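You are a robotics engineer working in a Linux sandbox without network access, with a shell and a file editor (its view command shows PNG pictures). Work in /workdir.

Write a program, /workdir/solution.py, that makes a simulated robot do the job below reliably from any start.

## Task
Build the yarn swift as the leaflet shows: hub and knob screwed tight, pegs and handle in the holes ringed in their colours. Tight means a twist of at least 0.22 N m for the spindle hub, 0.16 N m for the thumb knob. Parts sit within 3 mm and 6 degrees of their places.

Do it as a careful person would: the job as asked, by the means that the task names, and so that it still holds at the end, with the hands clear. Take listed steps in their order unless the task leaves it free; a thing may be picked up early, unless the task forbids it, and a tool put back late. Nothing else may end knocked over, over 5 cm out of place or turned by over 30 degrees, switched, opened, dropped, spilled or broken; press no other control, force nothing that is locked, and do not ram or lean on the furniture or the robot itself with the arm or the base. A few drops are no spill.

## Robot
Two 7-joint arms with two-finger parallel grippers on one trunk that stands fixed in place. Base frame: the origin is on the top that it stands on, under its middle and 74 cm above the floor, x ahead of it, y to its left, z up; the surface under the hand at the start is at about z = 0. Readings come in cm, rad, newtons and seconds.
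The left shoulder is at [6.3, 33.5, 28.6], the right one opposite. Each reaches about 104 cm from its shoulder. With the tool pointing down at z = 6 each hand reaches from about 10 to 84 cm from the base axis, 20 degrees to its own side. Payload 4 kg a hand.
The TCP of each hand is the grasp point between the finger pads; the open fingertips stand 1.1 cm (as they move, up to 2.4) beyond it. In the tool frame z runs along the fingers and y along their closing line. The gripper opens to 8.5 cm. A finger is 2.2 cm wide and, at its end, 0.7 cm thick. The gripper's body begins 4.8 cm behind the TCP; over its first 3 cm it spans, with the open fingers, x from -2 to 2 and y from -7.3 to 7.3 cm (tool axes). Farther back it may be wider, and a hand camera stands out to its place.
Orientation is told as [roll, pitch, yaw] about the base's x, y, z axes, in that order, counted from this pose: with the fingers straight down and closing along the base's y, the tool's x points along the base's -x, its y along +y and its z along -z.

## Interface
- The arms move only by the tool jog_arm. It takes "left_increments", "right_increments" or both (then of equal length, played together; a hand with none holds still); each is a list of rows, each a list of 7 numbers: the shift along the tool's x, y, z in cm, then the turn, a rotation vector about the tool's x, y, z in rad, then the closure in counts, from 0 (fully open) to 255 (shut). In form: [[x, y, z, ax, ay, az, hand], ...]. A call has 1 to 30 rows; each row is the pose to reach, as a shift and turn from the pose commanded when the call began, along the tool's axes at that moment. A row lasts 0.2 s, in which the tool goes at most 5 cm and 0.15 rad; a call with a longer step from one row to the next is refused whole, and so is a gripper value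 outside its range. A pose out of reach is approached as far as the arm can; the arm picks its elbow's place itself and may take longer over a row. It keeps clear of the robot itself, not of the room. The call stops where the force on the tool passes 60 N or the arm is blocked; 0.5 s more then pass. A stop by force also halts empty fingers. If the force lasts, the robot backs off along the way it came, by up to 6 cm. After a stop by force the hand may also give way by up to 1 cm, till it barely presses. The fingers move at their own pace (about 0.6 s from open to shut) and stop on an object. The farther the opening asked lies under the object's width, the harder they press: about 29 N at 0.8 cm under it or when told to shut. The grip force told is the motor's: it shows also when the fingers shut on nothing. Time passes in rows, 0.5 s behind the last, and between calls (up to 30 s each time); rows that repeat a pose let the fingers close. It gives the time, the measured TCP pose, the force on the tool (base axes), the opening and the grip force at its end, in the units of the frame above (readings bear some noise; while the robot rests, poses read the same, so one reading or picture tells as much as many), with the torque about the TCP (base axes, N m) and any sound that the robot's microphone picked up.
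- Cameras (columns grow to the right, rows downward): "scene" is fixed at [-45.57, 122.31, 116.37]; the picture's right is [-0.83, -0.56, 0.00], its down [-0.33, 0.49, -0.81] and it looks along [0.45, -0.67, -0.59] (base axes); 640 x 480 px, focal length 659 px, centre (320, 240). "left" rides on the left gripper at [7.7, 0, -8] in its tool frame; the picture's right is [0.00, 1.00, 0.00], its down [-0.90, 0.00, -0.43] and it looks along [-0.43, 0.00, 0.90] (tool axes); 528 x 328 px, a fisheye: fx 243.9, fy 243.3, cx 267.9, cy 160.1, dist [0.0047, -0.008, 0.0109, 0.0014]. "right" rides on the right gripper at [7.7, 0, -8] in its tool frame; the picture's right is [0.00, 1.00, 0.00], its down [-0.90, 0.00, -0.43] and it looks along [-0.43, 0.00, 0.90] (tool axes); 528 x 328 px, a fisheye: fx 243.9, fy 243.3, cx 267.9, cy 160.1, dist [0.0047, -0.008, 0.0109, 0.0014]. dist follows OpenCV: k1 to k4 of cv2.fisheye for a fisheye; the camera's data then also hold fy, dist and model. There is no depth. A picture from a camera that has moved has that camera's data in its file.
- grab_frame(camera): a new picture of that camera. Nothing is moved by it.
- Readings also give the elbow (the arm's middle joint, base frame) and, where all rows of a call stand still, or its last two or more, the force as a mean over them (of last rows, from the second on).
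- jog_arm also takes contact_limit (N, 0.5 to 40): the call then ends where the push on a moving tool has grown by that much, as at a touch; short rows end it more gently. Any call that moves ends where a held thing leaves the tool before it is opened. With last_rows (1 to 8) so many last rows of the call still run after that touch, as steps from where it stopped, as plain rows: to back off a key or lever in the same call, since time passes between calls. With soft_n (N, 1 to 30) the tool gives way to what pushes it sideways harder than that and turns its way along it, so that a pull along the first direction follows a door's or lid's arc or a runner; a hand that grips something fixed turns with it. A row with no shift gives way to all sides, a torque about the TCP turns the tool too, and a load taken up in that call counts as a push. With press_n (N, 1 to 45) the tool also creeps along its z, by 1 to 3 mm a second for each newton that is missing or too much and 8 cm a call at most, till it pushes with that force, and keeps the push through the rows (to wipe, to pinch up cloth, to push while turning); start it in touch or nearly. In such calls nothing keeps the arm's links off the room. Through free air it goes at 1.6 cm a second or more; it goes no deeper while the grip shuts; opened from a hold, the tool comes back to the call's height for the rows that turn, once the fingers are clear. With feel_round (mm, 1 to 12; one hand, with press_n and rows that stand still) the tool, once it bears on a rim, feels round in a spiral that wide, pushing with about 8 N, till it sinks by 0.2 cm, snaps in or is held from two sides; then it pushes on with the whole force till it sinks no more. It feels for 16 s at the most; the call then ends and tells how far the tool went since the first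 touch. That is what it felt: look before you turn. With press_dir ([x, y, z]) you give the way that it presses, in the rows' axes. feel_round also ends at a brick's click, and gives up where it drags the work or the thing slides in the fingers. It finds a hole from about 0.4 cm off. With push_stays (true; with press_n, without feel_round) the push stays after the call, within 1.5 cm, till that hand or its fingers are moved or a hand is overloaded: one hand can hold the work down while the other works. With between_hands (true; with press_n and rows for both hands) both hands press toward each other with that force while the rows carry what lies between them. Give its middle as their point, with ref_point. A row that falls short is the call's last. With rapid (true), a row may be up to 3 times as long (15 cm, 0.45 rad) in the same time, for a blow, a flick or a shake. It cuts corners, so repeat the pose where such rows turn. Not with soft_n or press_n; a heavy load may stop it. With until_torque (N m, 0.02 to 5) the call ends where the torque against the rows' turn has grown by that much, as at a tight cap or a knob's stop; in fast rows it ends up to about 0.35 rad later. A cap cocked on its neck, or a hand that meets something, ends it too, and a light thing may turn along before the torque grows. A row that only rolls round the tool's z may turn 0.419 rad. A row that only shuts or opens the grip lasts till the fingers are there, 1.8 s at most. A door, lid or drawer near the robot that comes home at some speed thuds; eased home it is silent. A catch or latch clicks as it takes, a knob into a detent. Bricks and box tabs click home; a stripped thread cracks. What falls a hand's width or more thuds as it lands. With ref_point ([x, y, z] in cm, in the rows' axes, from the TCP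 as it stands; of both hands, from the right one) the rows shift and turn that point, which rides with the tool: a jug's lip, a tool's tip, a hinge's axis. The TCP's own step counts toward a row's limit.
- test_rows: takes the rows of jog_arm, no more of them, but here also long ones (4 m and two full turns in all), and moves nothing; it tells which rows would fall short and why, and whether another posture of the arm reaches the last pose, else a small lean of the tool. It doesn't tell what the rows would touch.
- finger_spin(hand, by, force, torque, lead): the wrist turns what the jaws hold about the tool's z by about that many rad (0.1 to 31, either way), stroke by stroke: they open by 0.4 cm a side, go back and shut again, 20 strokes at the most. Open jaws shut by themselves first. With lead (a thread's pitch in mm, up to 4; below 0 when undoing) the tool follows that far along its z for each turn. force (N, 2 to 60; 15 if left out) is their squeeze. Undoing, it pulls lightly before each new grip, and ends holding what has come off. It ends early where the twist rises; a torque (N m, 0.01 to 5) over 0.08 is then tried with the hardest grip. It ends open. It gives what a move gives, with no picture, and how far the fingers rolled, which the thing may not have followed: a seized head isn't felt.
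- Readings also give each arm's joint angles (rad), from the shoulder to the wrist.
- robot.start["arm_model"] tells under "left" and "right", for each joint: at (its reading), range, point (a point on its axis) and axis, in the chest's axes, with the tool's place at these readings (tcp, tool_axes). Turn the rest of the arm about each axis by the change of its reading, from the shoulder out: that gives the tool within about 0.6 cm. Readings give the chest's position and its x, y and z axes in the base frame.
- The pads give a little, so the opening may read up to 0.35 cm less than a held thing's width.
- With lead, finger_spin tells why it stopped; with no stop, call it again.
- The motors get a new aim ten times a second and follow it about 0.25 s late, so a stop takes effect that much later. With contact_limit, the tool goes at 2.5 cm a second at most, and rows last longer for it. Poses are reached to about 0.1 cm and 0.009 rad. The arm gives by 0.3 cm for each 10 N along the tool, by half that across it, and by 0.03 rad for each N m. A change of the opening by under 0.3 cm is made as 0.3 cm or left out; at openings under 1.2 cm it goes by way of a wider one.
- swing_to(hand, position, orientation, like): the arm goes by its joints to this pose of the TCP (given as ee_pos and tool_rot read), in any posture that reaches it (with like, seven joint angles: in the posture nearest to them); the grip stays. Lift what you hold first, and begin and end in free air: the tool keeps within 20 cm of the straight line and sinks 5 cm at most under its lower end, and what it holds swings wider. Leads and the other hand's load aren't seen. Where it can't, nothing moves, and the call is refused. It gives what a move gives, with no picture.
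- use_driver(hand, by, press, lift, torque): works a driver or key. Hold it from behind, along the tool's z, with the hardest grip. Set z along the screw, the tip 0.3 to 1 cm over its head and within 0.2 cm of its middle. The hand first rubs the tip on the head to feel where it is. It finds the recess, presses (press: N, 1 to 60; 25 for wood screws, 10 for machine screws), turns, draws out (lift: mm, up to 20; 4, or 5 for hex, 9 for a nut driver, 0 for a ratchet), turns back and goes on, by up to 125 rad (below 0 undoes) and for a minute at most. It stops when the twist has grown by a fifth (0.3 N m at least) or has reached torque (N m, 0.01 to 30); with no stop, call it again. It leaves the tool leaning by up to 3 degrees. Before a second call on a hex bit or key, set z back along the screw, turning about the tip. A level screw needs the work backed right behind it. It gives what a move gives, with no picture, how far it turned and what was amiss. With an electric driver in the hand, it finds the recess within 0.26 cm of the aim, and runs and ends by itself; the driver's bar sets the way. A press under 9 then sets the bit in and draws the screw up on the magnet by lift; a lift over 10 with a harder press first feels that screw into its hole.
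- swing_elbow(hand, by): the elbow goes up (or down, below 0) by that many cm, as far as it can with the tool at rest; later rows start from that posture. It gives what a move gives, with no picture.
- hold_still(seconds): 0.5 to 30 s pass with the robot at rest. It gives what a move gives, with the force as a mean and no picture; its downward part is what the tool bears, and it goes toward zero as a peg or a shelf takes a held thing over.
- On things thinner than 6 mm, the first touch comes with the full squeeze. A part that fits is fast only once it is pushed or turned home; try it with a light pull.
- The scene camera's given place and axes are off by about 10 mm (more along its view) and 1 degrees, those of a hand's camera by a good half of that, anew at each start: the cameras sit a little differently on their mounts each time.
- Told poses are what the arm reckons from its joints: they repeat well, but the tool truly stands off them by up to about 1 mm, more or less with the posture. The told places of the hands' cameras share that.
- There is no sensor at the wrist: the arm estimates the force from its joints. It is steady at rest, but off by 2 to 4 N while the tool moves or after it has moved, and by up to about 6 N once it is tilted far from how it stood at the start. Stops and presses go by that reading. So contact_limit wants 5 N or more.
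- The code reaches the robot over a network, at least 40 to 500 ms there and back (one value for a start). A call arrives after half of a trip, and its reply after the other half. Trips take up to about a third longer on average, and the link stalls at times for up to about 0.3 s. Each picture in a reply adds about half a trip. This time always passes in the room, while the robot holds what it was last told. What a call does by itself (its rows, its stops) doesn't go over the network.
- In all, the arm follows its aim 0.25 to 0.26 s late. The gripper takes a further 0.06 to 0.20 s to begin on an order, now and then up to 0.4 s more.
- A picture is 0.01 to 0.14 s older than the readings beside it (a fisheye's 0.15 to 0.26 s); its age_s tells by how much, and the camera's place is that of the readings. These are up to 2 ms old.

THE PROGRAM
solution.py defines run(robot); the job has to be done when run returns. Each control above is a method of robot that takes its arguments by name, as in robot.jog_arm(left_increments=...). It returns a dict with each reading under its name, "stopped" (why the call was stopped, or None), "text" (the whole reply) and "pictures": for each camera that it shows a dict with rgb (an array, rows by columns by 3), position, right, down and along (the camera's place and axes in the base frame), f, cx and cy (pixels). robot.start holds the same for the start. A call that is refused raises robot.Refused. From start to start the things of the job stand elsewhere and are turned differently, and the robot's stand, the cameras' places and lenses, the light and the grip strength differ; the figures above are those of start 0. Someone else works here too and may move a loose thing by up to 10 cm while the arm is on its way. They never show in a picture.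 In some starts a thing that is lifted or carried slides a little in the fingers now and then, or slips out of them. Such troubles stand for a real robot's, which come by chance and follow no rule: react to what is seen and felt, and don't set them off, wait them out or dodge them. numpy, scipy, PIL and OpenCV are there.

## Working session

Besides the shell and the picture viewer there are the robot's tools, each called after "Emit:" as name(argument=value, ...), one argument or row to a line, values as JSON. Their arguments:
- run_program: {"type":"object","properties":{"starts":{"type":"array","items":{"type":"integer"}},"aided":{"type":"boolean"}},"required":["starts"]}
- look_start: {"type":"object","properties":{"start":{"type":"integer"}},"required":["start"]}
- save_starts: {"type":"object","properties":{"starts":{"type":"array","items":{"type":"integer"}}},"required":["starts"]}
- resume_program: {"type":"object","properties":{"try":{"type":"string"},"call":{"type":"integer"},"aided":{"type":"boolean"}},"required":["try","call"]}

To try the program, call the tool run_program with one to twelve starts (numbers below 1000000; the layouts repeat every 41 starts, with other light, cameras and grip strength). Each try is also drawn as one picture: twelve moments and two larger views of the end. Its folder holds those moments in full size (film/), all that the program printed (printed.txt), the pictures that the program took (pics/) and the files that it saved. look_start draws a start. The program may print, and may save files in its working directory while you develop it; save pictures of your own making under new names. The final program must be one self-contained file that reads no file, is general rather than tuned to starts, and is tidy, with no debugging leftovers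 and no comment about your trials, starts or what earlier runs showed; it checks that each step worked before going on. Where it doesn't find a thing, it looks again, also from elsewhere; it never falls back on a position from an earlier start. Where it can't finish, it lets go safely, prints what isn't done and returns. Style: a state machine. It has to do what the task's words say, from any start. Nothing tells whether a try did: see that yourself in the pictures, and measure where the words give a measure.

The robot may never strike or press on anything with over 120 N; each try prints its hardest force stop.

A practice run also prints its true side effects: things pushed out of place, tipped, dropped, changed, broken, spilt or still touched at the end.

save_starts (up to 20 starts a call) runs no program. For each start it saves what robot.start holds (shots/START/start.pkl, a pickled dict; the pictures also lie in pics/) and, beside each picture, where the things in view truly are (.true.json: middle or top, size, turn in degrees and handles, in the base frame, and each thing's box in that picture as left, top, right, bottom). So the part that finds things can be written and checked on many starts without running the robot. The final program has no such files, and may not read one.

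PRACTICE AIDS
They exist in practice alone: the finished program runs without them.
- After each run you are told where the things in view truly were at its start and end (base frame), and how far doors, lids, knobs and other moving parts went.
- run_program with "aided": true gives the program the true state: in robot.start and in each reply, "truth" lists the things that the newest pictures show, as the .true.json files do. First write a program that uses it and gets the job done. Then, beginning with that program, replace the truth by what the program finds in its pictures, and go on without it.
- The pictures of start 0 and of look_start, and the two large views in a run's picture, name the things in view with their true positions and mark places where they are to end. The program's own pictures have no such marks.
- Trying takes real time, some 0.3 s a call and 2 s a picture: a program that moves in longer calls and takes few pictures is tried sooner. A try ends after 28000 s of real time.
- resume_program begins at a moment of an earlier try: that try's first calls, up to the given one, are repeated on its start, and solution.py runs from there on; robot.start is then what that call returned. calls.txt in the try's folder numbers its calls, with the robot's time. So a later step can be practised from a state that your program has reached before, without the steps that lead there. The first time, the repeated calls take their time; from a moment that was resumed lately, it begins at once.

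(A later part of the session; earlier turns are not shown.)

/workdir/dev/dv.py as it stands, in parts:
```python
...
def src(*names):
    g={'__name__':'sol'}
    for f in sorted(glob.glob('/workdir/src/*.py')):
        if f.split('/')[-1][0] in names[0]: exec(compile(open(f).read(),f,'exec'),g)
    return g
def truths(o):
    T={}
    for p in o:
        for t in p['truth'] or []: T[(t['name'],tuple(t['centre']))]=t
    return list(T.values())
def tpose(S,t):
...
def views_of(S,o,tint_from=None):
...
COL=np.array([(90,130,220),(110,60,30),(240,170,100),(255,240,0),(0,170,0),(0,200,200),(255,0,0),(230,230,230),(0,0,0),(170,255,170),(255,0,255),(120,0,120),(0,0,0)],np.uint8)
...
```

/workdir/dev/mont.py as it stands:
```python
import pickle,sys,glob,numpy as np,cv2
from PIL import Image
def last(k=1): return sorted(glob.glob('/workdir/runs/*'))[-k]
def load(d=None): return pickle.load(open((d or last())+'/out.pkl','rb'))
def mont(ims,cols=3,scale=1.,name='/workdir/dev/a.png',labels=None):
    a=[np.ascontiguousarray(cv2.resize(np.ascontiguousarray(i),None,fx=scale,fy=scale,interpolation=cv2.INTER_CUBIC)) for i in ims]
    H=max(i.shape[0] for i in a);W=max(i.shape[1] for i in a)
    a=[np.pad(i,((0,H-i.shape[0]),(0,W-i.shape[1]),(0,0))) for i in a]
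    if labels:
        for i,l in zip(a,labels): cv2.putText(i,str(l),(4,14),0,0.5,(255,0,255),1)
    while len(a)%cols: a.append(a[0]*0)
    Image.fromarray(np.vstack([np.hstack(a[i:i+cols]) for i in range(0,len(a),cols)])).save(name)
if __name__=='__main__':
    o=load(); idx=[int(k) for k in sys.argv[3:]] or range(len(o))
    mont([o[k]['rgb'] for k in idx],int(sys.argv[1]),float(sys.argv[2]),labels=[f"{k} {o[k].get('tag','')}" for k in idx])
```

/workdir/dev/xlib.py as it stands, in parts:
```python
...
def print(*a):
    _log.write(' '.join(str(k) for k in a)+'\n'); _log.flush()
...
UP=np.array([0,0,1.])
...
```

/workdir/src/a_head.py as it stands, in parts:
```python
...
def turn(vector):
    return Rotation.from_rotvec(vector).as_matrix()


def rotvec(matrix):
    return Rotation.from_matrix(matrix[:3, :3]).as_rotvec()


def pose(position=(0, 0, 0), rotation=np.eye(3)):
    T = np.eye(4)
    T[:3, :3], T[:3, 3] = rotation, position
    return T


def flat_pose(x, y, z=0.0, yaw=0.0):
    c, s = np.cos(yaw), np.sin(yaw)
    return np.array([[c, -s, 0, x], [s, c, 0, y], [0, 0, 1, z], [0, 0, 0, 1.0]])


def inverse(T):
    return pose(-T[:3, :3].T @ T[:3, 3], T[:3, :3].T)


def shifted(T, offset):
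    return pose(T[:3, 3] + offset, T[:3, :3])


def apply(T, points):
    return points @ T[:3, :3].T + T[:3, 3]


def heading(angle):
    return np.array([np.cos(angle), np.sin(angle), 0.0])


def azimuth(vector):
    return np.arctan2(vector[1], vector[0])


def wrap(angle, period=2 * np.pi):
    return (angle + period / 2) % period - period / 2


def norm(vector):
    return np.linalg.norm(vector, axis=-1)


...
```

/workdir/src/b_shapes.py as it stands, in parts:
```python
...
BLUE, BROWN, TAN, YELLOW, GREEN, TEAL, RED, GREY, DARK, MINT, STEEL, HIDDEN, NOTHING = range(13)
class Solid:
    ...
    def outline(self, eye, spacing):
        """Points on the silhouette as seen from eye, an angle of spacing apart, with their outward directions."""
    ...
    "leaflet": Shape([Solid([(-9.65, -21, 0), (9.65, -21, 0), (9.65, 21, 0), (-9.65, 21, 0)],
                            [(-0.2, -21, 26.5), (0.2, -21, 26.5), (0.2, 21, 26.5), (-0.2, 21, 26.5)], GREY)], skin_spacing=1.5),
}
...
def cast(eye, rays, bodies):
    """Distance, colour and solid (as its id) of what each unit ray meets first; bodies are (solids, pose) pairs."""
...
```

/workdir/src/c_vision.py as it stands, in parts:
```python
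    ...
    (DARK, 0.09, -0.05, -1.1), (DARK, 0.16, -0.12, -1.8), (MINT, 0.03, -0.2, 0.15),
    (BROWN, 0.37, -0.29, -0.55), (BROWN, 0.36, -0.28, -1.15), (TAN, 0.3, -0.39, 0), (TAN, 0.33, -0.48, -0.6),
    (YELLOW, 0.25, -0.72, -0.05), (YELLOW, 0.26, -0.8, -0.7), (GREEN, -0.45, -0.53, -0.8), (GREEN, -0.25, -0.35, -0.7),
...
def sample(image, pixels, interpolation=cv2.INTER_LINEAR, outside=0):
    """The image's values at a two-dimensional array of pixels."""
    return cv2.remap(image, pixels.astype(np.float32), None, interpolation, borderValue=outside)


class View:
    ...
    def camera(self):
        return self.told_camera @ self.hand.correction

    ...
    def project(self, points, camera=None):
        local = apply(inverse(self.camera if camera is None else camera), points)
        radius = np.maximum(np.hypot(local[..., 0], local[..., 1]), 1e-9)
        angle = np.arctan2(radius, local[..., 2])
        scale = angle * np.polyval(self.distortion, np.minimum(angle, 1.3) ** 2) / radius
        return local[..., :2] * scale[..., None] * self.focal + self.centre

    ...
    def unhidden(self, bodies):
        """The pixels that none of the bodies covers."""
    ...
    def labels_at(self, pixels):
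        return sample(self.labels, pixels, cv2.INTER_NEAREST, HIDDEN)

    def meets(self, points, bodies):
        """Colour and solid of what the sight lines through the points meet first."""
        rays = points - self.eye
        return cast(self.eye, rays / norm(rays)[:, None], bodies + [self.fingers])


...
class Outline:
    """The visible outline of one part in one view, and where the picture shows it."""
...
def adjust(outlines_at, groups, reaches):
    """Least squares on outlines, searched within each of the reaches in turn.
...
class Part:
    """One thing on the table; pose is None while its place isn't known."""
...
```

View /workdir/dev/a.png

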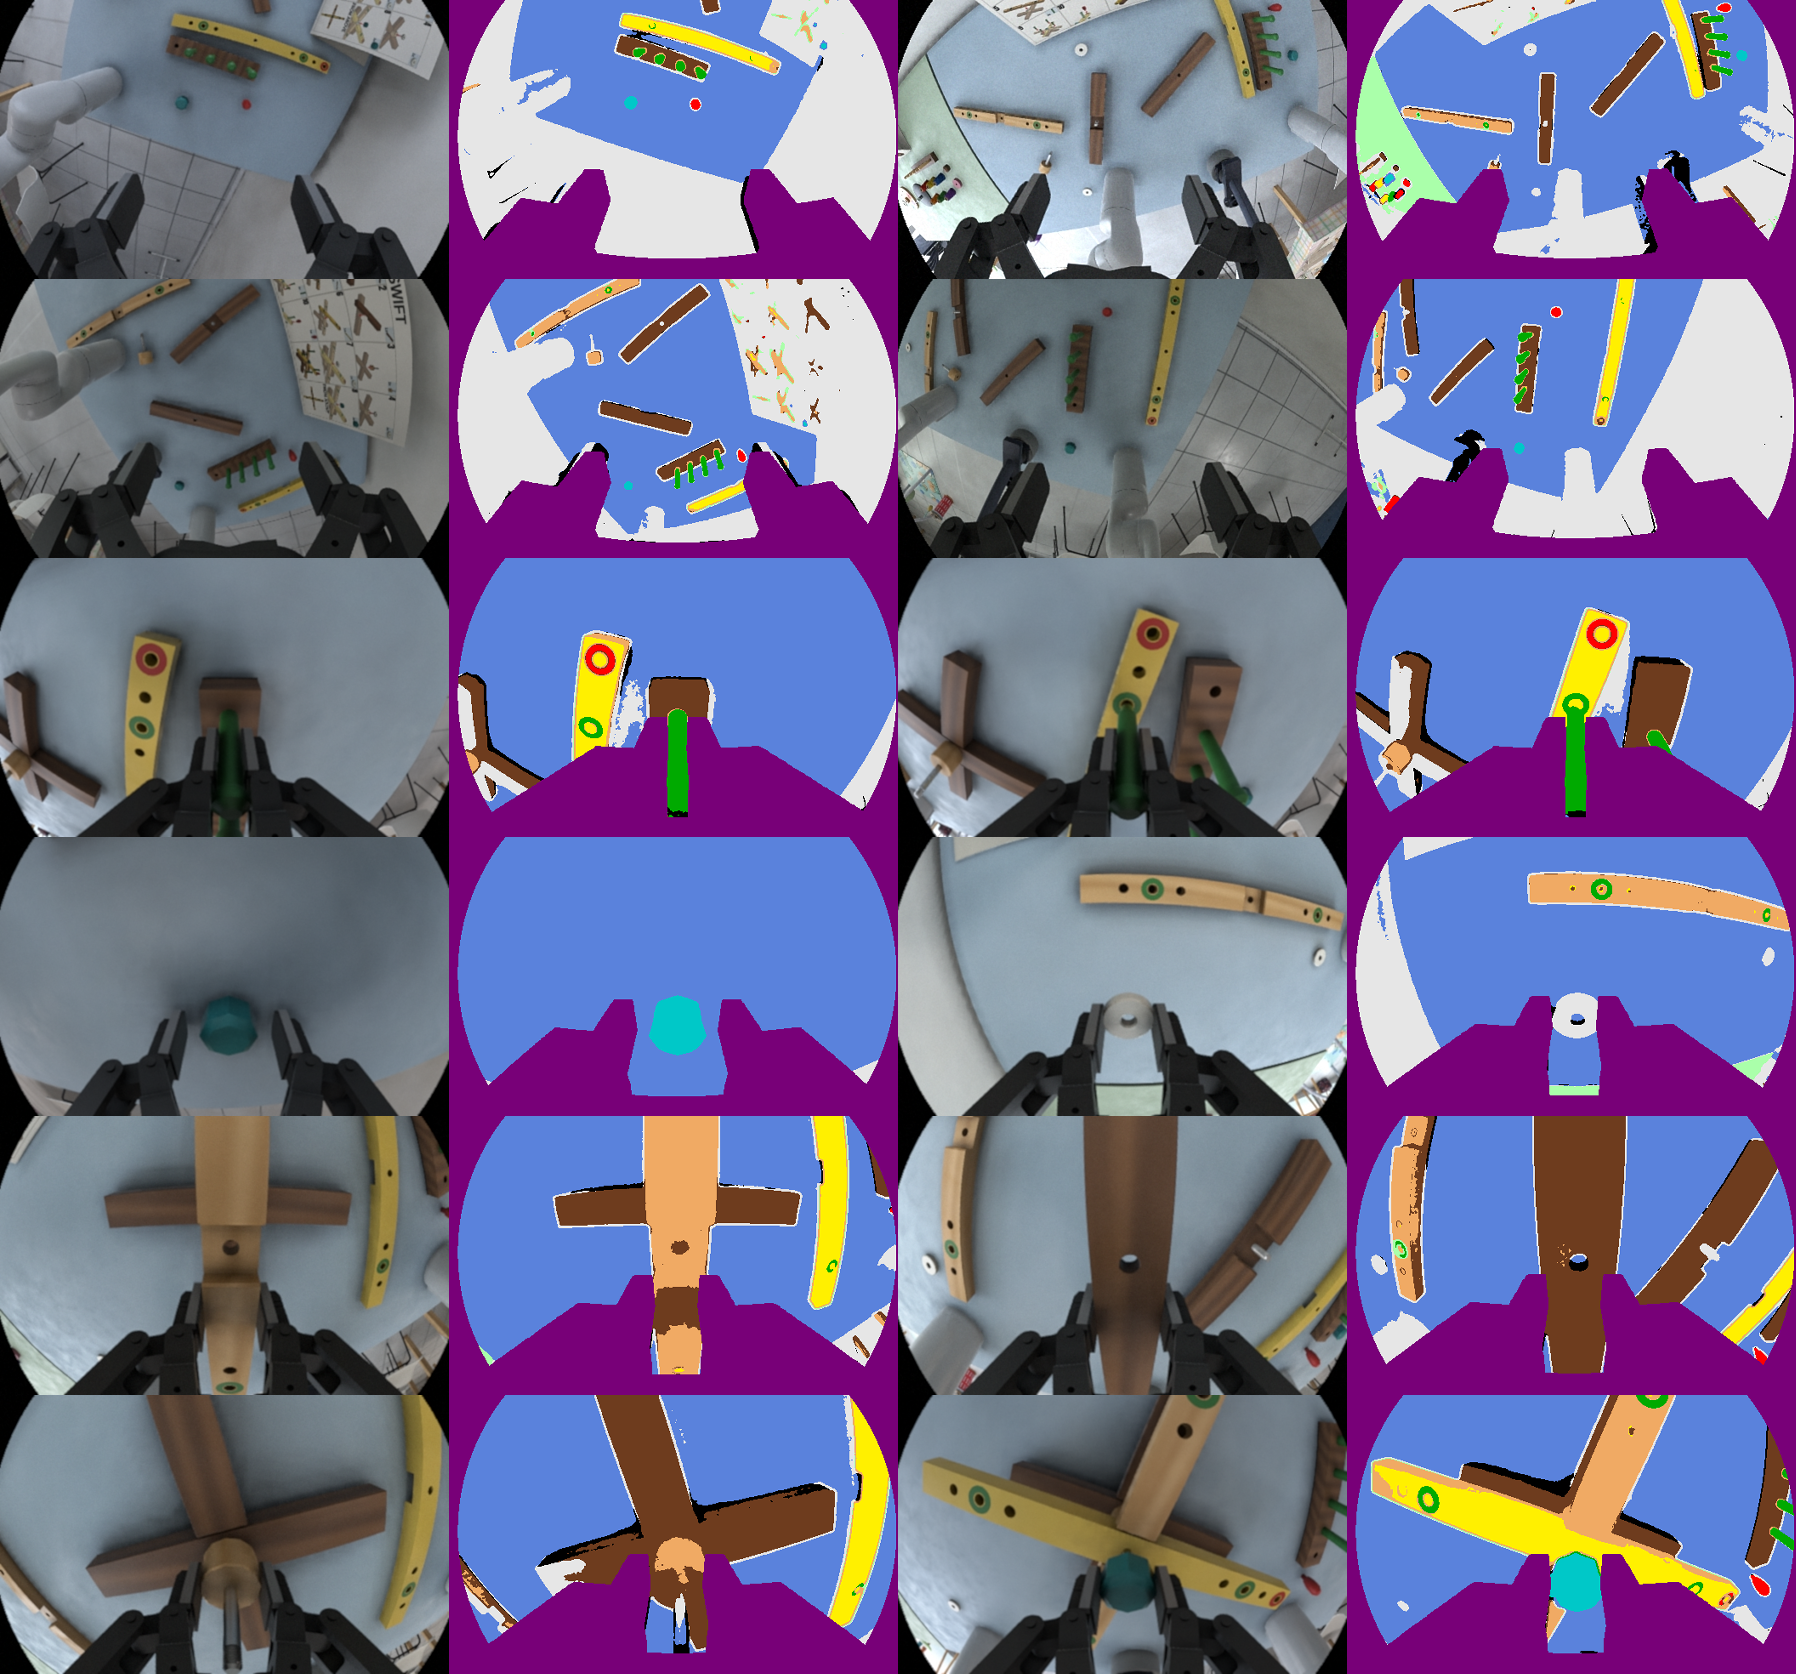

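```bash
cd /workdir; python3 - <<'E'
s=open('src/b_shapes.py').read()
s=s.replace("[(-0.2, -21, 26.5), (0.2, -21, 26.5), (0.2, 21, 26.5), (-0.2, 21, 26.5)]","[(3.2, -21, 26.5), (4.0, -21, 26.5), (4.0, 21, 26.5), (3.2, 21, 26.5)]")
open('src/b_shapes.py','w').write(s)
s=open('src/c_vision.py').read()
s=s.replace("(BROWN, 0.37, -0.29, -0.55),","(BROWN, 0.37, -0.29, -0.55), (BROWN, 0.25, -0.17, -0.5),")
open('src/c_vision.py','w').write(s)
E
cat > src/d_find.py <<'E'

# ---------------------------------------------------------------- finding things

CELL = 0.5
ON_TABLE = (3, 3, 0, 0, 0, 0.3)
MOUNT_SPREAD = (0.6, 0.6, 0.6, 0.012, 0.012, 0.012)


def fit(parts, views, others, spread=ON_TABLE, reaches=(1.0, 0.4, 0.15), frame=None):
    """Move the parts, as one body, onto their outlines; returns the share of the outline that is matched."""
    def outlines_at(reach):
        return [Outline(view, part, [other for other in [*parts, *others] if other is not part], reach) for view in views for part in parts]

    others = [other for other in others if other not in parts]
    outlines = adjust(outlines_at, [(parts, pose(parts[0].middle) if frame is None else frame, spread)], reaches)
    return sum(outline.matched() for outline in outlines) / max(20, sum(outline.expected for outline in outlines))


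def calibrate(parts, views, others, reaches):
    """Correct the mounts of the cameras together with the places of the parts that they see."""
    def outlines_at(reach):
        return [Outline(view, part, [other for other in [*parts, *others] if other is not part], reach) for view in views for part in parts]

    others = [other for other in others if other not in parts]
    hands = {view.hand.side: view.hand for view in views}.values()
    groups = [([part], pose(part.middle), ON_TABLE) for part in parts] + [([hand], None, MOUNT_SPREAD) for hand in hands]
    return adjust(outlines_at, groups, reaches)


def likeness(part, views, others):
    """How well the pictures bear out the part at its pose, from 0 to 1, and how much of it is in sight, in views."""
    hits, counts, whole = np.zeros(3), np.zeros(3), 1e-9
    bodies = [part.body] + [other.body for other in others if other is not part]
    for view in views:
        eye = apply(inverse(part.pose), view.eye)
        inner, outer = [], []
        for solid in part.shape.solids:
            size = solid.radius / norm(solid.centre - eye)
            points, outward = solid.outline(eye, min(size / 2, 0.02))
            if size > 0.006:
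                inner += [points + (solid.centre - points) * 0.6 - 0.15 * outward * (solid.radius > 2)]
                outer += [points + outward * np.maximum(0.5, 0.015 * norm(points - eye))[:, None]] * (not solid.is_mark)
        if not outer:
            continue
        inner, outer = (apply(part.pose, np.vstack(points)) for points in (inner, outer))
        points = np.vstack([inner, outer])
        pixels = view.project(points)[None]
        labels, brightness = view.labels_at(pixels)[0], sample(view.tints, pixels)[0, :, 2]
        _, colours, solids = view.meets(points, bodies)
        is_inner = np.arange(len(points)) < len(inner)
        own = np.isin(solids, [id(solid) for solid in part.shape.solids]) & is_inner
        seen = (labels != HIDDEN) & (colours != HIDDEN)
        body = seen & own & (colours == part.shape.colour)
        if part.shape.colour == BROWN:
            body &= labels != GREEN
        if not body.any():
            continue
        around, detail = seen & ~is_inner & (colours != part.shape.colour), seen & own & (colours != part.shape.colour)
        shows_detail = np.where(colours == DARK, brightness < np.median(brightness[body]) - 0.25, labels == np.where(colours == STEEL, GREY, colours))
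        weight = body.sum() ** -0.5 / norm(part.middle - view.eye) ** 2
        same = labels == part.shape.colour
        hits += weight * np.array([(body & same).sum(), (around & ~same).sum(), (detail & shows_detail).sum()])
        counts += weight * np.array([body.sum(), around.sum(), detail.sum()])
        whole += (seen & own).sum() / len(inner)
    body, around, detail = np.where(counts > 0, hits / np.maximum(counts, 1e-12), (0, 1, 0.5))
    return body * around * (0.7 + 0.3 * detail), whole


def stances(shape):
    """The ways in which a shape can rest on the table, the usual ones first; what is long lies along x."""
    if shape.is_turned:
        turns = [(0, 0, 0), (0, np.pi / 2, 0)] + [(np.pi, 0, 0)] * (shape.colour == TEAL)
    else:
        turns = [(0, 0, 0), (np.pi / 2, 0, 0), (np.pi, 0, 0)]
    poses = [pose(-turn(t) @ shape.middle, turn(t)) for t in turns]
    return [shifted(T, -UP * apply(T, shape.corners)[:, 2].min()) for T in poses]


class TableMap:
    """A grid over the table on which the pictures are laid, seen from above."""

    def __init__(self, low=(-20, -95), high=(95, 95)):
        self.low = np.array(low, float)
        self.points = np.dstack(np.meshgrid(*(np.arange(a, b, CELL) for a, b in zip(low, high)), [0.0], indexing="ij"))[..., :3]

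    def tally(self, views, height, colours, hidden_by=()):
        """For each cell at that height: the weights of the views that show one of the colours there, and of all that see it."""
        points = self.points + UP * height
        showing, seeing = np.zeros((2, *points.shape[:2]), np.float32)
        for view in views:
            labels = np.where(view.unhidden(hidden_by), view.labels, HIDDEN).astype(np.uint8) if hidden_by else view.labels
            labels = sample(labels, view.project(points), cv2.INTER_NEAREST, HIDDEN)
            weight = (np.abs(view.eye[2] - height) / norm(points - view.eye)) ** 2
            showing += weight * np.isin(labels, colours)
            seeing += weight * (labels != HIDDEN)
        return showing, seeing

    def match(self, evidence, patches, yaws, count, apart):
        """The best places (score, x, y, yaw) for a pattern of weighted rectangles (weight, x range, y range)."""
        size = int(max(np.hypot(np.abs(x).max(), np.abs(y).max()) for _, x, y in patches) / CELL) + 1
        offsets = np.dstack(np.mgrid[-size:size + 1, -size:size + 1]) * CELL
        best, best_yaw = np.full(evidence.shape, -np.inf), np.zeros(evidence.shape)
        for yaw in yaws:
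            u, v = offsets @ heading(yaw)[:2], offsets @ heading(yaw + np.pi / 2)[:2]
            masks = [(weight, (x[0] <= u) & (u <= x[1]) & (y[0] <= v) & (v <= y[1])) for weight, x, y in patches]
            kernel = sum(weight * mask / max(1, mask.sum()) for weight, mask in masks)
            score = cv2.filter2D(evidence, -1, kernel.astype(np.float32), borderType=cv2.BORDER_CONSTANT)
            best_yaw[score > best] = yaw
            best = np.maximum(best, score)
        places = []
        for _ in range(count):
            cell = np.unravel_index(best.argmax(), best.shape)
            places.append((best[cell], *self.points[cell][:2], best_yaw[cell]))
            best[norm(self.points - self.points[cell]) < apart] = -np.inf
        return places


def proposals(part, views, others, grid, stance):
    """Poses in that stance at which the pictures show a patch of the part's colour and size."""
    shape = part.shape
    corners = apply(stance, np.vstack([solid.corners for solid in shape.bulk if solid.colour == shape.colour]))
    low, high = corners.min(0), corners.max(0)
    half, middle = (high - low)[:2] / 2, (high + low) / 2
    is_round = shape.is_turned and abs(stance[2, 2]) > 0.9
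    showing, seeing = grid.tally(views, middle[2], [shape.colour], [other.body for other in others])
    evidence = showing / (seeing + 0.05)
    patches = [(weight, (-x, x), (-y, y)) for weight, (x, y) in ((1.6, half * (0.85 if is_round else 1)), (-1.6, half + 1.2))]
    yaws = [0.0] if is_round else np.arange(0, np.pi, min(0.4, 1.2 / half.max()))
    places = grid.match(evidence, patches, yaws, 6 if half.max() < 6 else 4, max(2.5, half.max() * 0.4))
    flips = [0] if is_round else [0, np.pi / 2, np.pi, -np.pi / 2] if half.max() < 2 else [0, np.pi]
    return [flat_pose(x, y, 0, yaw + flip) @ shifted(stance, -middle * (1, 1, 0))
            for score, x, y, yaw in places if score > max(0.1, 0.4 * places[0][0]) for flip in flips]


def find(part, views, others, grid, allowed=lambda part: True, good=0.8, least=0.5):
    """Search the views for the part, lying in any stance; its pose is left at None if it isn't seen."""
    others = [other for other in others if other is not part]
    best = (least, None)
    for stance in stances(part.shape):
        ranked = []
        for part.pose in proposals(part, views, others, grid, stance):
            if allowed(part):
                ranked.append((likeness(part, views, others)[0], part.pose))
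        for _, part.pose in sorted(ranked, key=lambda entry: -entry[0])[:3]:
            near = [other for other in others if norm(other.middle - part.middle) < 10 + (other.shape.size.max() + part.shape.size.max()) / 2]
            matched = fit([part], views, near, reaches=(1.0, 0.4))
            score, sight = likeness(part, views, near)
            score = (2 * score + min(matched, score + 0.2)) / 3
            if DEBUG: print('   ',part.name,stance[2,2].round(),part.middle,np.degrees(part.yaw).round(),round(score,2),round(matched,2),round(sight,1))
            if score > best[0] and sight > 0.3:
                best = (score, part.pose)
        if best[0] > good:
            break
        best = (best[0] + 0.02, best[1])
    part.pose = best[1]
    return best[0] if part.pose is not None else 0.0
DEBUG=False

def find_table(views):
    """The table top as a pose (x along the way ahead) and its half sizes."""
    grid = TableMap()
    showing, seeing = grid.tally(views, 0, [BLUE])
    blue = cv2.morphologyEx((showing > 0.6 * seeing + 0.01).astype(np.uint8), cv2.MORPH_OPEN, np.ones((9, 9), np.uint8))
    _, regions, sizes, _ = cv2.connectedComponentsWithStats(cv2.dilate(blue, np.ones((21, 21), np.uint8)))
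    points = grid.points[(regions == 1 + sizes[1:, cv2.CC_STAT_AREA].argmax()) & (blue > 0)]
    centre, sides, angle = cv2.minAreaRect(points[:, :2].astype(np.float32))
    yaw = wrap(deg(angle) + (np.pi / 2 if sides[0] > sides[1] else 0), np.pi)
    return flat_pose(*centre, 0, yaw), np.sort(sides) / 2


def find_leaflet(views, ahead):
    """The leaflet's pose: where a piece as wide as it is cut out of the table top, its front towards the robot."""
    grid = TableMap((25, -70), (95, 70))
    showing, seeing = grid.tally(views, 0, [BLUE])
    blue = np.minimum(2 * showing / (seeing + 0.02), 1)
    patches = [(-2, (-9.65, -7), (-21, 21)), (-1, (-9.65, 0), (-21, -18)), (-1, (-9.65, 0), (18, 21)), (-1, (-9.65, 5), (-21, 21)),
               (1, (-12.5, -9.65), (-21, 21)), (0.5, (-9.65, -3), (21, 24)), (0.5, (-9.65, -3), (-24, -21))]
    score, x, y, yaw = grid.match(blue, patches, ahead + deg(np.arange(-40, 41, 1.5)), 1, 1)[0]
    return flat_pose(x, y, 0, yaw) if score > 0.6 else None

E
python3 - <<'E'
s=open('/workdir/src/d_find.py').read()
s=s.replace('''        self.low = np.array(low, float)
        self.points = np.dstack(np.meshgrid(*(np.arange(a, b, CELL) for a, b in zip(low, high)), [0.0], indexing="ij"))[..., :3]
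''','''        x, y = np.meshgrid(*(np.arange(a, b, CELL) for a, b in zip(low, high)), indexing="ij")
        self.points = np.dstack([x, y, 0 * x])
''')
open('/workdir/src/d_find.py','w').write(s)
E
cat > dev/t3.py <<'E'
from dv import *
S=src('abcd'); globals().update({k:v for k,v in S.items() if not k.startswith('__')})
S['DEBUG']=len(sys.argv)>1
def err(p,T):
    c=[(norm(Part(n,P).middle-p.middle),Part(n,P)) for n,P in T if n==p.name]; e,q=min(c,key=lambda a:a[0])
    a=np.degrees(wrap(azimuth(p.pose[:,2])-azimuth(q.pose[:,2]))) if not q.upright else 0 if p.shape.is_turned else np.degrees(wrap(p.yaw-q.yaw,np.pi if 'upper' not in p.name else 2*np.pi))
    return f"{e:.2f}"+(f"/{a:.0f}" if abs(a)>1 else '')+('' if p.upright==q.upright else ' STANCE')
for d in sorted(glob.glob('/workdir/runs/017*')):
    if len(sys.argv)>1 and d.split('start')[1] not in sys.argv[1:]: continue
    o=load(d); T=[tpose(S,t) for t in truths(o)]; t0=time.time()
    V,H=views_of(S,o); V=V[2:]
    tb,half=find_table(V); lf=Part('leaflet',find_leaflet(V,azimuth(tb[:,0])))
    s=f"{d.split('start')[1]:>2} far{(tb[:3,3]@tb[:3,0]+half[0]):.1f} {np.degrees(azimuth(tb[:,0])):.0f} {half.round()} lf {err(lf,T)} |"
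    known=[lf]; grid=TableMap()
    on=lambda p: (np.abs(apply(inverse(tb),p.middle)[:2])<half+1).all()
    for group,reach in((['upper arm','lower arm'],(1.5,.8,.4)),(['peg block','studded foot bar','cross foot bar'],(.6,.3)),(['spindle hub','thumb knob','winding handle','bearing ring','bearing ring'],None)):
        for n in group:
            p=Part(n); sc=find(p,V,known,grid,on,good=.5 if 'arm' in n else .75,least=.3)
            if p.pose is not None: known.append(p)
            s+=f" {n[:4]} {sc:.2f}"
        if reach: calibrate([p for p in known[1:]],V,known,reach)
    print(s,f"{time.time()-t0:.1f}s"); print('     ',' '.join(f"{p.name[:4]} {err(p,T)}" for p in known[1:]))
E
cd dev; python3 t3.py
```

```text
11 far73.0 0 [43. 62.] lf 1.30 | uppe 0.76 lowe 0.42 peg  0.75 stud 0.77 cros 0.64 spin 0.76 thum 0.90 wind 0.89 bear 0.89 bear 0.66 6.5s
      uppe 0.16 lowe 0.20 peg  39.69/9 STANCE stud 25.79/-55 cros 19.88/46 spin 0.20 thum 0.12 wind 0.19 bear 0.20 bear 38.88 STANCE
13 far77.7 -0 [43. 62.] lf 0.71 | uppe 0.68 lowe 0.72 peg  0.82 stud 0.98 cros 0.61 spin 0.70 thum 0.87 wind 0.90 bear 0.89 bear 0.89 4.2s
      uppe 0.06 lowe 0.32 peg  82.32/-34 STANCE stud 0.09 cros 83.50/33 spin 3.31/30 STANCE thum 0.06 wind 0.23 bear 0.12 bear 0.21
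15 far72.5 0 [43. 63.] lf 0.91/2 | uppe 0.62 lowe 0.69 peg  0.64 stud 0.71 cros 0.54 spin 0.53 thum 0.84 wind 0.89 bear 0.90 bear 0.86 5.3s
      uppe 0.13 lowe 0.39 peg  33.26/-3 STANCE stud 23.95/1 cros 56.20/5 spin 4.99/162 thum 0.07 wind 0.07 bear 0.21 bear 0.44
 2 far58.3 45 [43. 63.] lf 1.39/-1 | uppe 0.52 lowe 0.54 peg  0.72 stud 0.97 cros 0.92 spin 0.75 thum 0.85 wind 0.88 bear 0.89 bear 0.89 4.1s
      uppe 2.29/180 lowe 0.08 peg  1.36 STANCE stud 0.11 cros 0.05 spin 0.07/-4 thum 0.09 wind 0.11 bear 0.03 bear 0.02
20 far78.0 0 [42. 62.] lf 1.20/-1 | uppe 0.53 lowe 0.60 peg  0.78 stud 0.75 cros 0.68 spin 0.68 thum 0.87 wind 0.89 bear 0.90 bear 0.88 4.8s
      uppe 0.19 lowe 0.14 peg  32.74/-69 STANCE stud 13.38/6 cros 27.22/63 STANCE spin 3.29 STANCE thum 0.07 wind 0.22 bear 0.28 bear 0.15
22 far72.2 -0 [43. 63.] lf 1.30 | uppe 0.64 lowe 0.50 peg  0.74 stud 0.82 cros 0.57 spin 0.77 thum 0.88 wind 0.84 bear 0.88 bear 0.79 5.4s
      uppe 0.21 lowe 0.48/-1 STANCE peg  48.57/-25 STANCE stud 24.52/-32 STANCE cros 25.15/58 spin 5.00/49 STANCE thum 0.17 wind 0.08 bear 0.25 bear 0.15
23 far78.0 0 [44. 63.] lf 1.04 | uppe 0.68 lowe 0.66 peg  0.67 stud 0.99 cros 0.59 spin 0.54 thum 0.85 wind 0.89 bear 0.90 bear 0.89 4.3s
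      uppe 0.27 lowe 0.19 peg  52.21/17 STANCE stud 0.04 cros 51.52/-18 spin 3.44/-21 STANCE thum 0.28 wind 0.08 bear 0.33 bear 0.21
24 far88.8 -4 [58. 66.] lf 1.00/2 | uppe 0.66 lowe 0.74 peg  0.64 stud 0.75 cros 0.62 spin 0.57 thum 0.88 wind 0.87 bear 0.89 bear 0.87 4.3s
      uppe 0.10 lowe 0.27 peg  30.64/2 STANCE stud 28.98/67 cros 49.22/-70 spin 5.05/-153 thum 0.13 wind 0.11 bear 0.17 bear 0.37
 3 far76.5 0 [42. 62.] lf 1.10 | uppe 0.68 lowe 0.69 peg  0.69 stud 0.80 cros 0.62 spin 0.62 thum 0.80 wind 0.89 bear 0.90 bear 0.90 5.0s
      uppe 0.15 lowe 0.07 peg  34.47/-85 STANCE stud 12.61/17 STANCE cros 34.77/67 spin 3.42/92 STANCE thum 0.26 wind 0.14 bear 0.15 bear 0.26
 4 far78.2 -1 [44. 64.] lf 1.22 | uppe 0.80 lowe 0.50 peg  0.71 stud 0.98 cros 0.61 spin 0.91 thum 0.85 wind 0.89 bear 0.92 bear 0.86 5.3s
      uppe 0.14 lowe 0.14 peg  46.90/-9 STANCE stud 0.19 cros 46.57/9 STANCE spin 0.17 thum 0.10 wind 0.37 bear 0.19 bear 0.18
 7 far78.0 0 [43. 62.] lf 0.51 | uppe 0.82 lowe 0.88 peg  0.72 stud 0.92 cros 0.62 spin 0.71 thum 0.88 wind 0.89 bear 0.88 bear 0.88 4.6s
      uppe 0.26 lowe 0.15 peg  38.82/29 STANCE stud 0.05 cros 39.29/-29 spin 3.33/26 STANCE thum 0.04 wind 0.13 bear 0.08 bear 0.12
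 8 far78.5 0 [44. 63.] lf 1.61 | uppe 0.73 lowe 0.52 peg  0.73 stud 0.77 cros 0.61 spin 0.71 thum 0.88 wind 0.88 bear 0.88 bear 0.86 4.8s
      uppe 0.17 lowe 0.18 peg  33.72/-81 STANCE stud 27.26/34 cros 22.55/48 spin 3.23/-10 STANCE thum 0.06 wind 0.03 bear 0.13 bear 0.18
```

```bash
cd /workdir/dev; cat > t4.py <<'E'
from dv import *
S=src('abcd'); globals().update({k:v for k,v in S.items() if not k.startswith('__')})
def rays(v,step=2):
    r,c=np.mgrid[0:328:step,0:528:step]; x=(c-v.centre[0])/v.focal[0]; y=(r-v.centre[1])/v.focal[1]; d=np.hypot(x,y)+1e-9; t=d.copy()
    for _ in range(4): t=d/np.polyval(v.distortion,t*t)
    return np.dstack([x/d*np.sin(t),y/d*np.sin(t),np.cos(t)])@v.camera[:3,:3].T
X=[];Y=[];G=[]
def collect(v,parts,g,table=None):
    R=rays(v); d,c,_=cast(v.eye,R.reshape(-1,3),[p.body for p in parts]); c=c.reshape(R.shape[:2]).astype(np.uint8)
    P=v.eye+R*(-v.eye[2]/np.minimum(R[...,2:],-1e-6))
    far=np.ones(c.shape,bool)
    for b in((6,33),(6,-33),(0,0)): far&=norm(P[...,:2]-b)>14
    c[(c==NOTHING)&(P[...,0]>14)&(P[...,0]<50)&(np.abs(P[...,1])<38)&far]=BLUE
    c[v.labels[::2,::2]==HIDDEN]=HIDDEN
    k=np.ones((3,3),np.uint8); ok=(cv2.erode(c,k)==cv2.dilate(c,k))&(c<HIDDEN)&(c!=DARK)&(c!=STEEL)
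    X.append(v.tints[::2,::2][ok]); Y.append(c[ok]); G.append(np.full(ok.sum(),g))
for d in sorted(glob.glob('/workdir/runs/017*')):
    o=load(d); P=[Part(*tpose(S,t)) for t in truths(o)]; V,H=views_of(S,o); V=V[2:]
    for p in P:
        if p.name=='spindle hub':
            a=likeness(p,V,P)[0]; T=p.pose; p.pose=flat_pose(*p.middle[:2],0,np.pi)@flat_pose(*-p.middle[:2])@T
            if likeness(p,V,P)[0]<a: p.pose=T
    calibrate([p for p in P if not p.shape.is_turned and p.name!='leaflet'],V,P,(1.5,.8,.4,.2))
    print(d[-2:],[np.r_[h.correction[:3,3],np.degrees(rotvec(h.correction))].round(2) for h in H.values()])
    for v in V: collect(v,[p for p in P if p.name!='leaflet']+[p for p in P if p.name=='leaflet'],0) if not d.endswith('t2') else 0
for d in('005','007','008','010','011','012','014'):
    o=load(f'/workdir/runs/{d}_start0'); V,H=views_of(S,o)
    for p,v in zip(o,V):
        P=[Part(*tpose(S,t)) for t in p['truth'] if t['tilt']<3]
        if len(P)<len(p['truth']): continue
        for q in P:
            if q.name!='leaflet': fit([q],[v],P,(.2,.2,0,0,0,.02),(.3,.15))
        collect(v,P,1)
X,Y,G=map(np.concatenate,(X,Y,G)); pickle.dump((X,Y,G),open('tints.pkl','wb'))
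ims=[]
for g in(0,1):
  for ax in((0,1),(0,2),(1,2)):
    im=np.full((520,520,3),60,np.uint8); rng=np.random.default_rng(0)
    for c in(BLUE,GREY,BROWN,TAN,YELLOW,GREEN,TEAL,RED):
        x=X[(Y==c)&(G==g)]; x=x[rng.permutation(len(x))[:4000]]
        u=(x[:,ax[0]]+(1 if ax[0]==0 else 1.6))*220; w=(x[:,ax[1]]+1.4)*260 if ax[1]==1 else (x[:,2]+2.2)*180
        im[np.clip(w,0,519).astype(int),np.clip(u,0,519).astype(int)]=COL[c] if c!=BROWN else (255,80,200)
    ims.append(im)
mont(ims,3,1)
E
python3 t4.py
```

```text
11 [array([ 0.18,  0.87,  0.19, -0.14, -0.13,  0.33]), array([ 0.06, -0.16,  1.16, -0.11,  0.14, -0.01])]
13 [array([-0.02, -0.24, -0.48, -0.42,  0.19, -0.47]), array([ 0.18, -0.38,  0.13, -0.05,  0.63,  0.13])]
15 [array([-0.  , -0.35, -0.19, -0.17, -0.1 , -0.23]), array([ 0.57,  0.41, -0.05, -0.05,  0.78, -0.52])]
t2 [array([ 0.32,  0.32,  0.46, -0.08,  0.59, -0.13]), array([ 0.12,  0.39,  0.46, -0.3 ,  0.29,  0.09])]
20 [array([-0.06, -0.15,  0.28, -0.45,  0.14,  0.34]), array([-0.3 ,  0.48,  0.08, -0.56,  0.62, -0.05])]
22 [array([ 0.64, -0.12, -0.76, -0.09,  0.48, -0.45]), array([ 0.55,  0.25,  0.48,  0.12,  0.5 , -0.41])]
23 [array([ 0.07, -0.03,  0.91, -0.31, -0.5 , -0.03]), array([ 0.21, -0.21, -0.49, -0.16,  0.03,  0.43])]
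24 [array([ 0.02,  0.1 ,  0.16, -0.14, -0.42, -0.36]), array([ 0.81,  0.4 , -0.23,  0.46,  0.37, -0.27])]
t3 [array([ 0.07, -0.01, -0.5 , -0.51, -0.33,  0.69]), array([ 0.11, -0.42,  0.25, -0.31,  0.62,  0.03])]
t4 [array([ 0.47,  0.13,  0.5 , -0.59,  0.49,  0.52]), array([-0.12, -0.02,  0.97,  0.26,  0.33, -0.07])]
t7 [array([ 0.41, -0.09,  0.81,  0.14, -0.39, -0.17]), array([-0.41, -0.04, -0.27,  0.09,  0.31, -0.09])]
t8 [array([ 0.44,  0.11,  0.89, -0.44,  0.14, -0.35]), array([-0.48, -0.19, -0.12,  0.08,  0.07, -0.61])]
```

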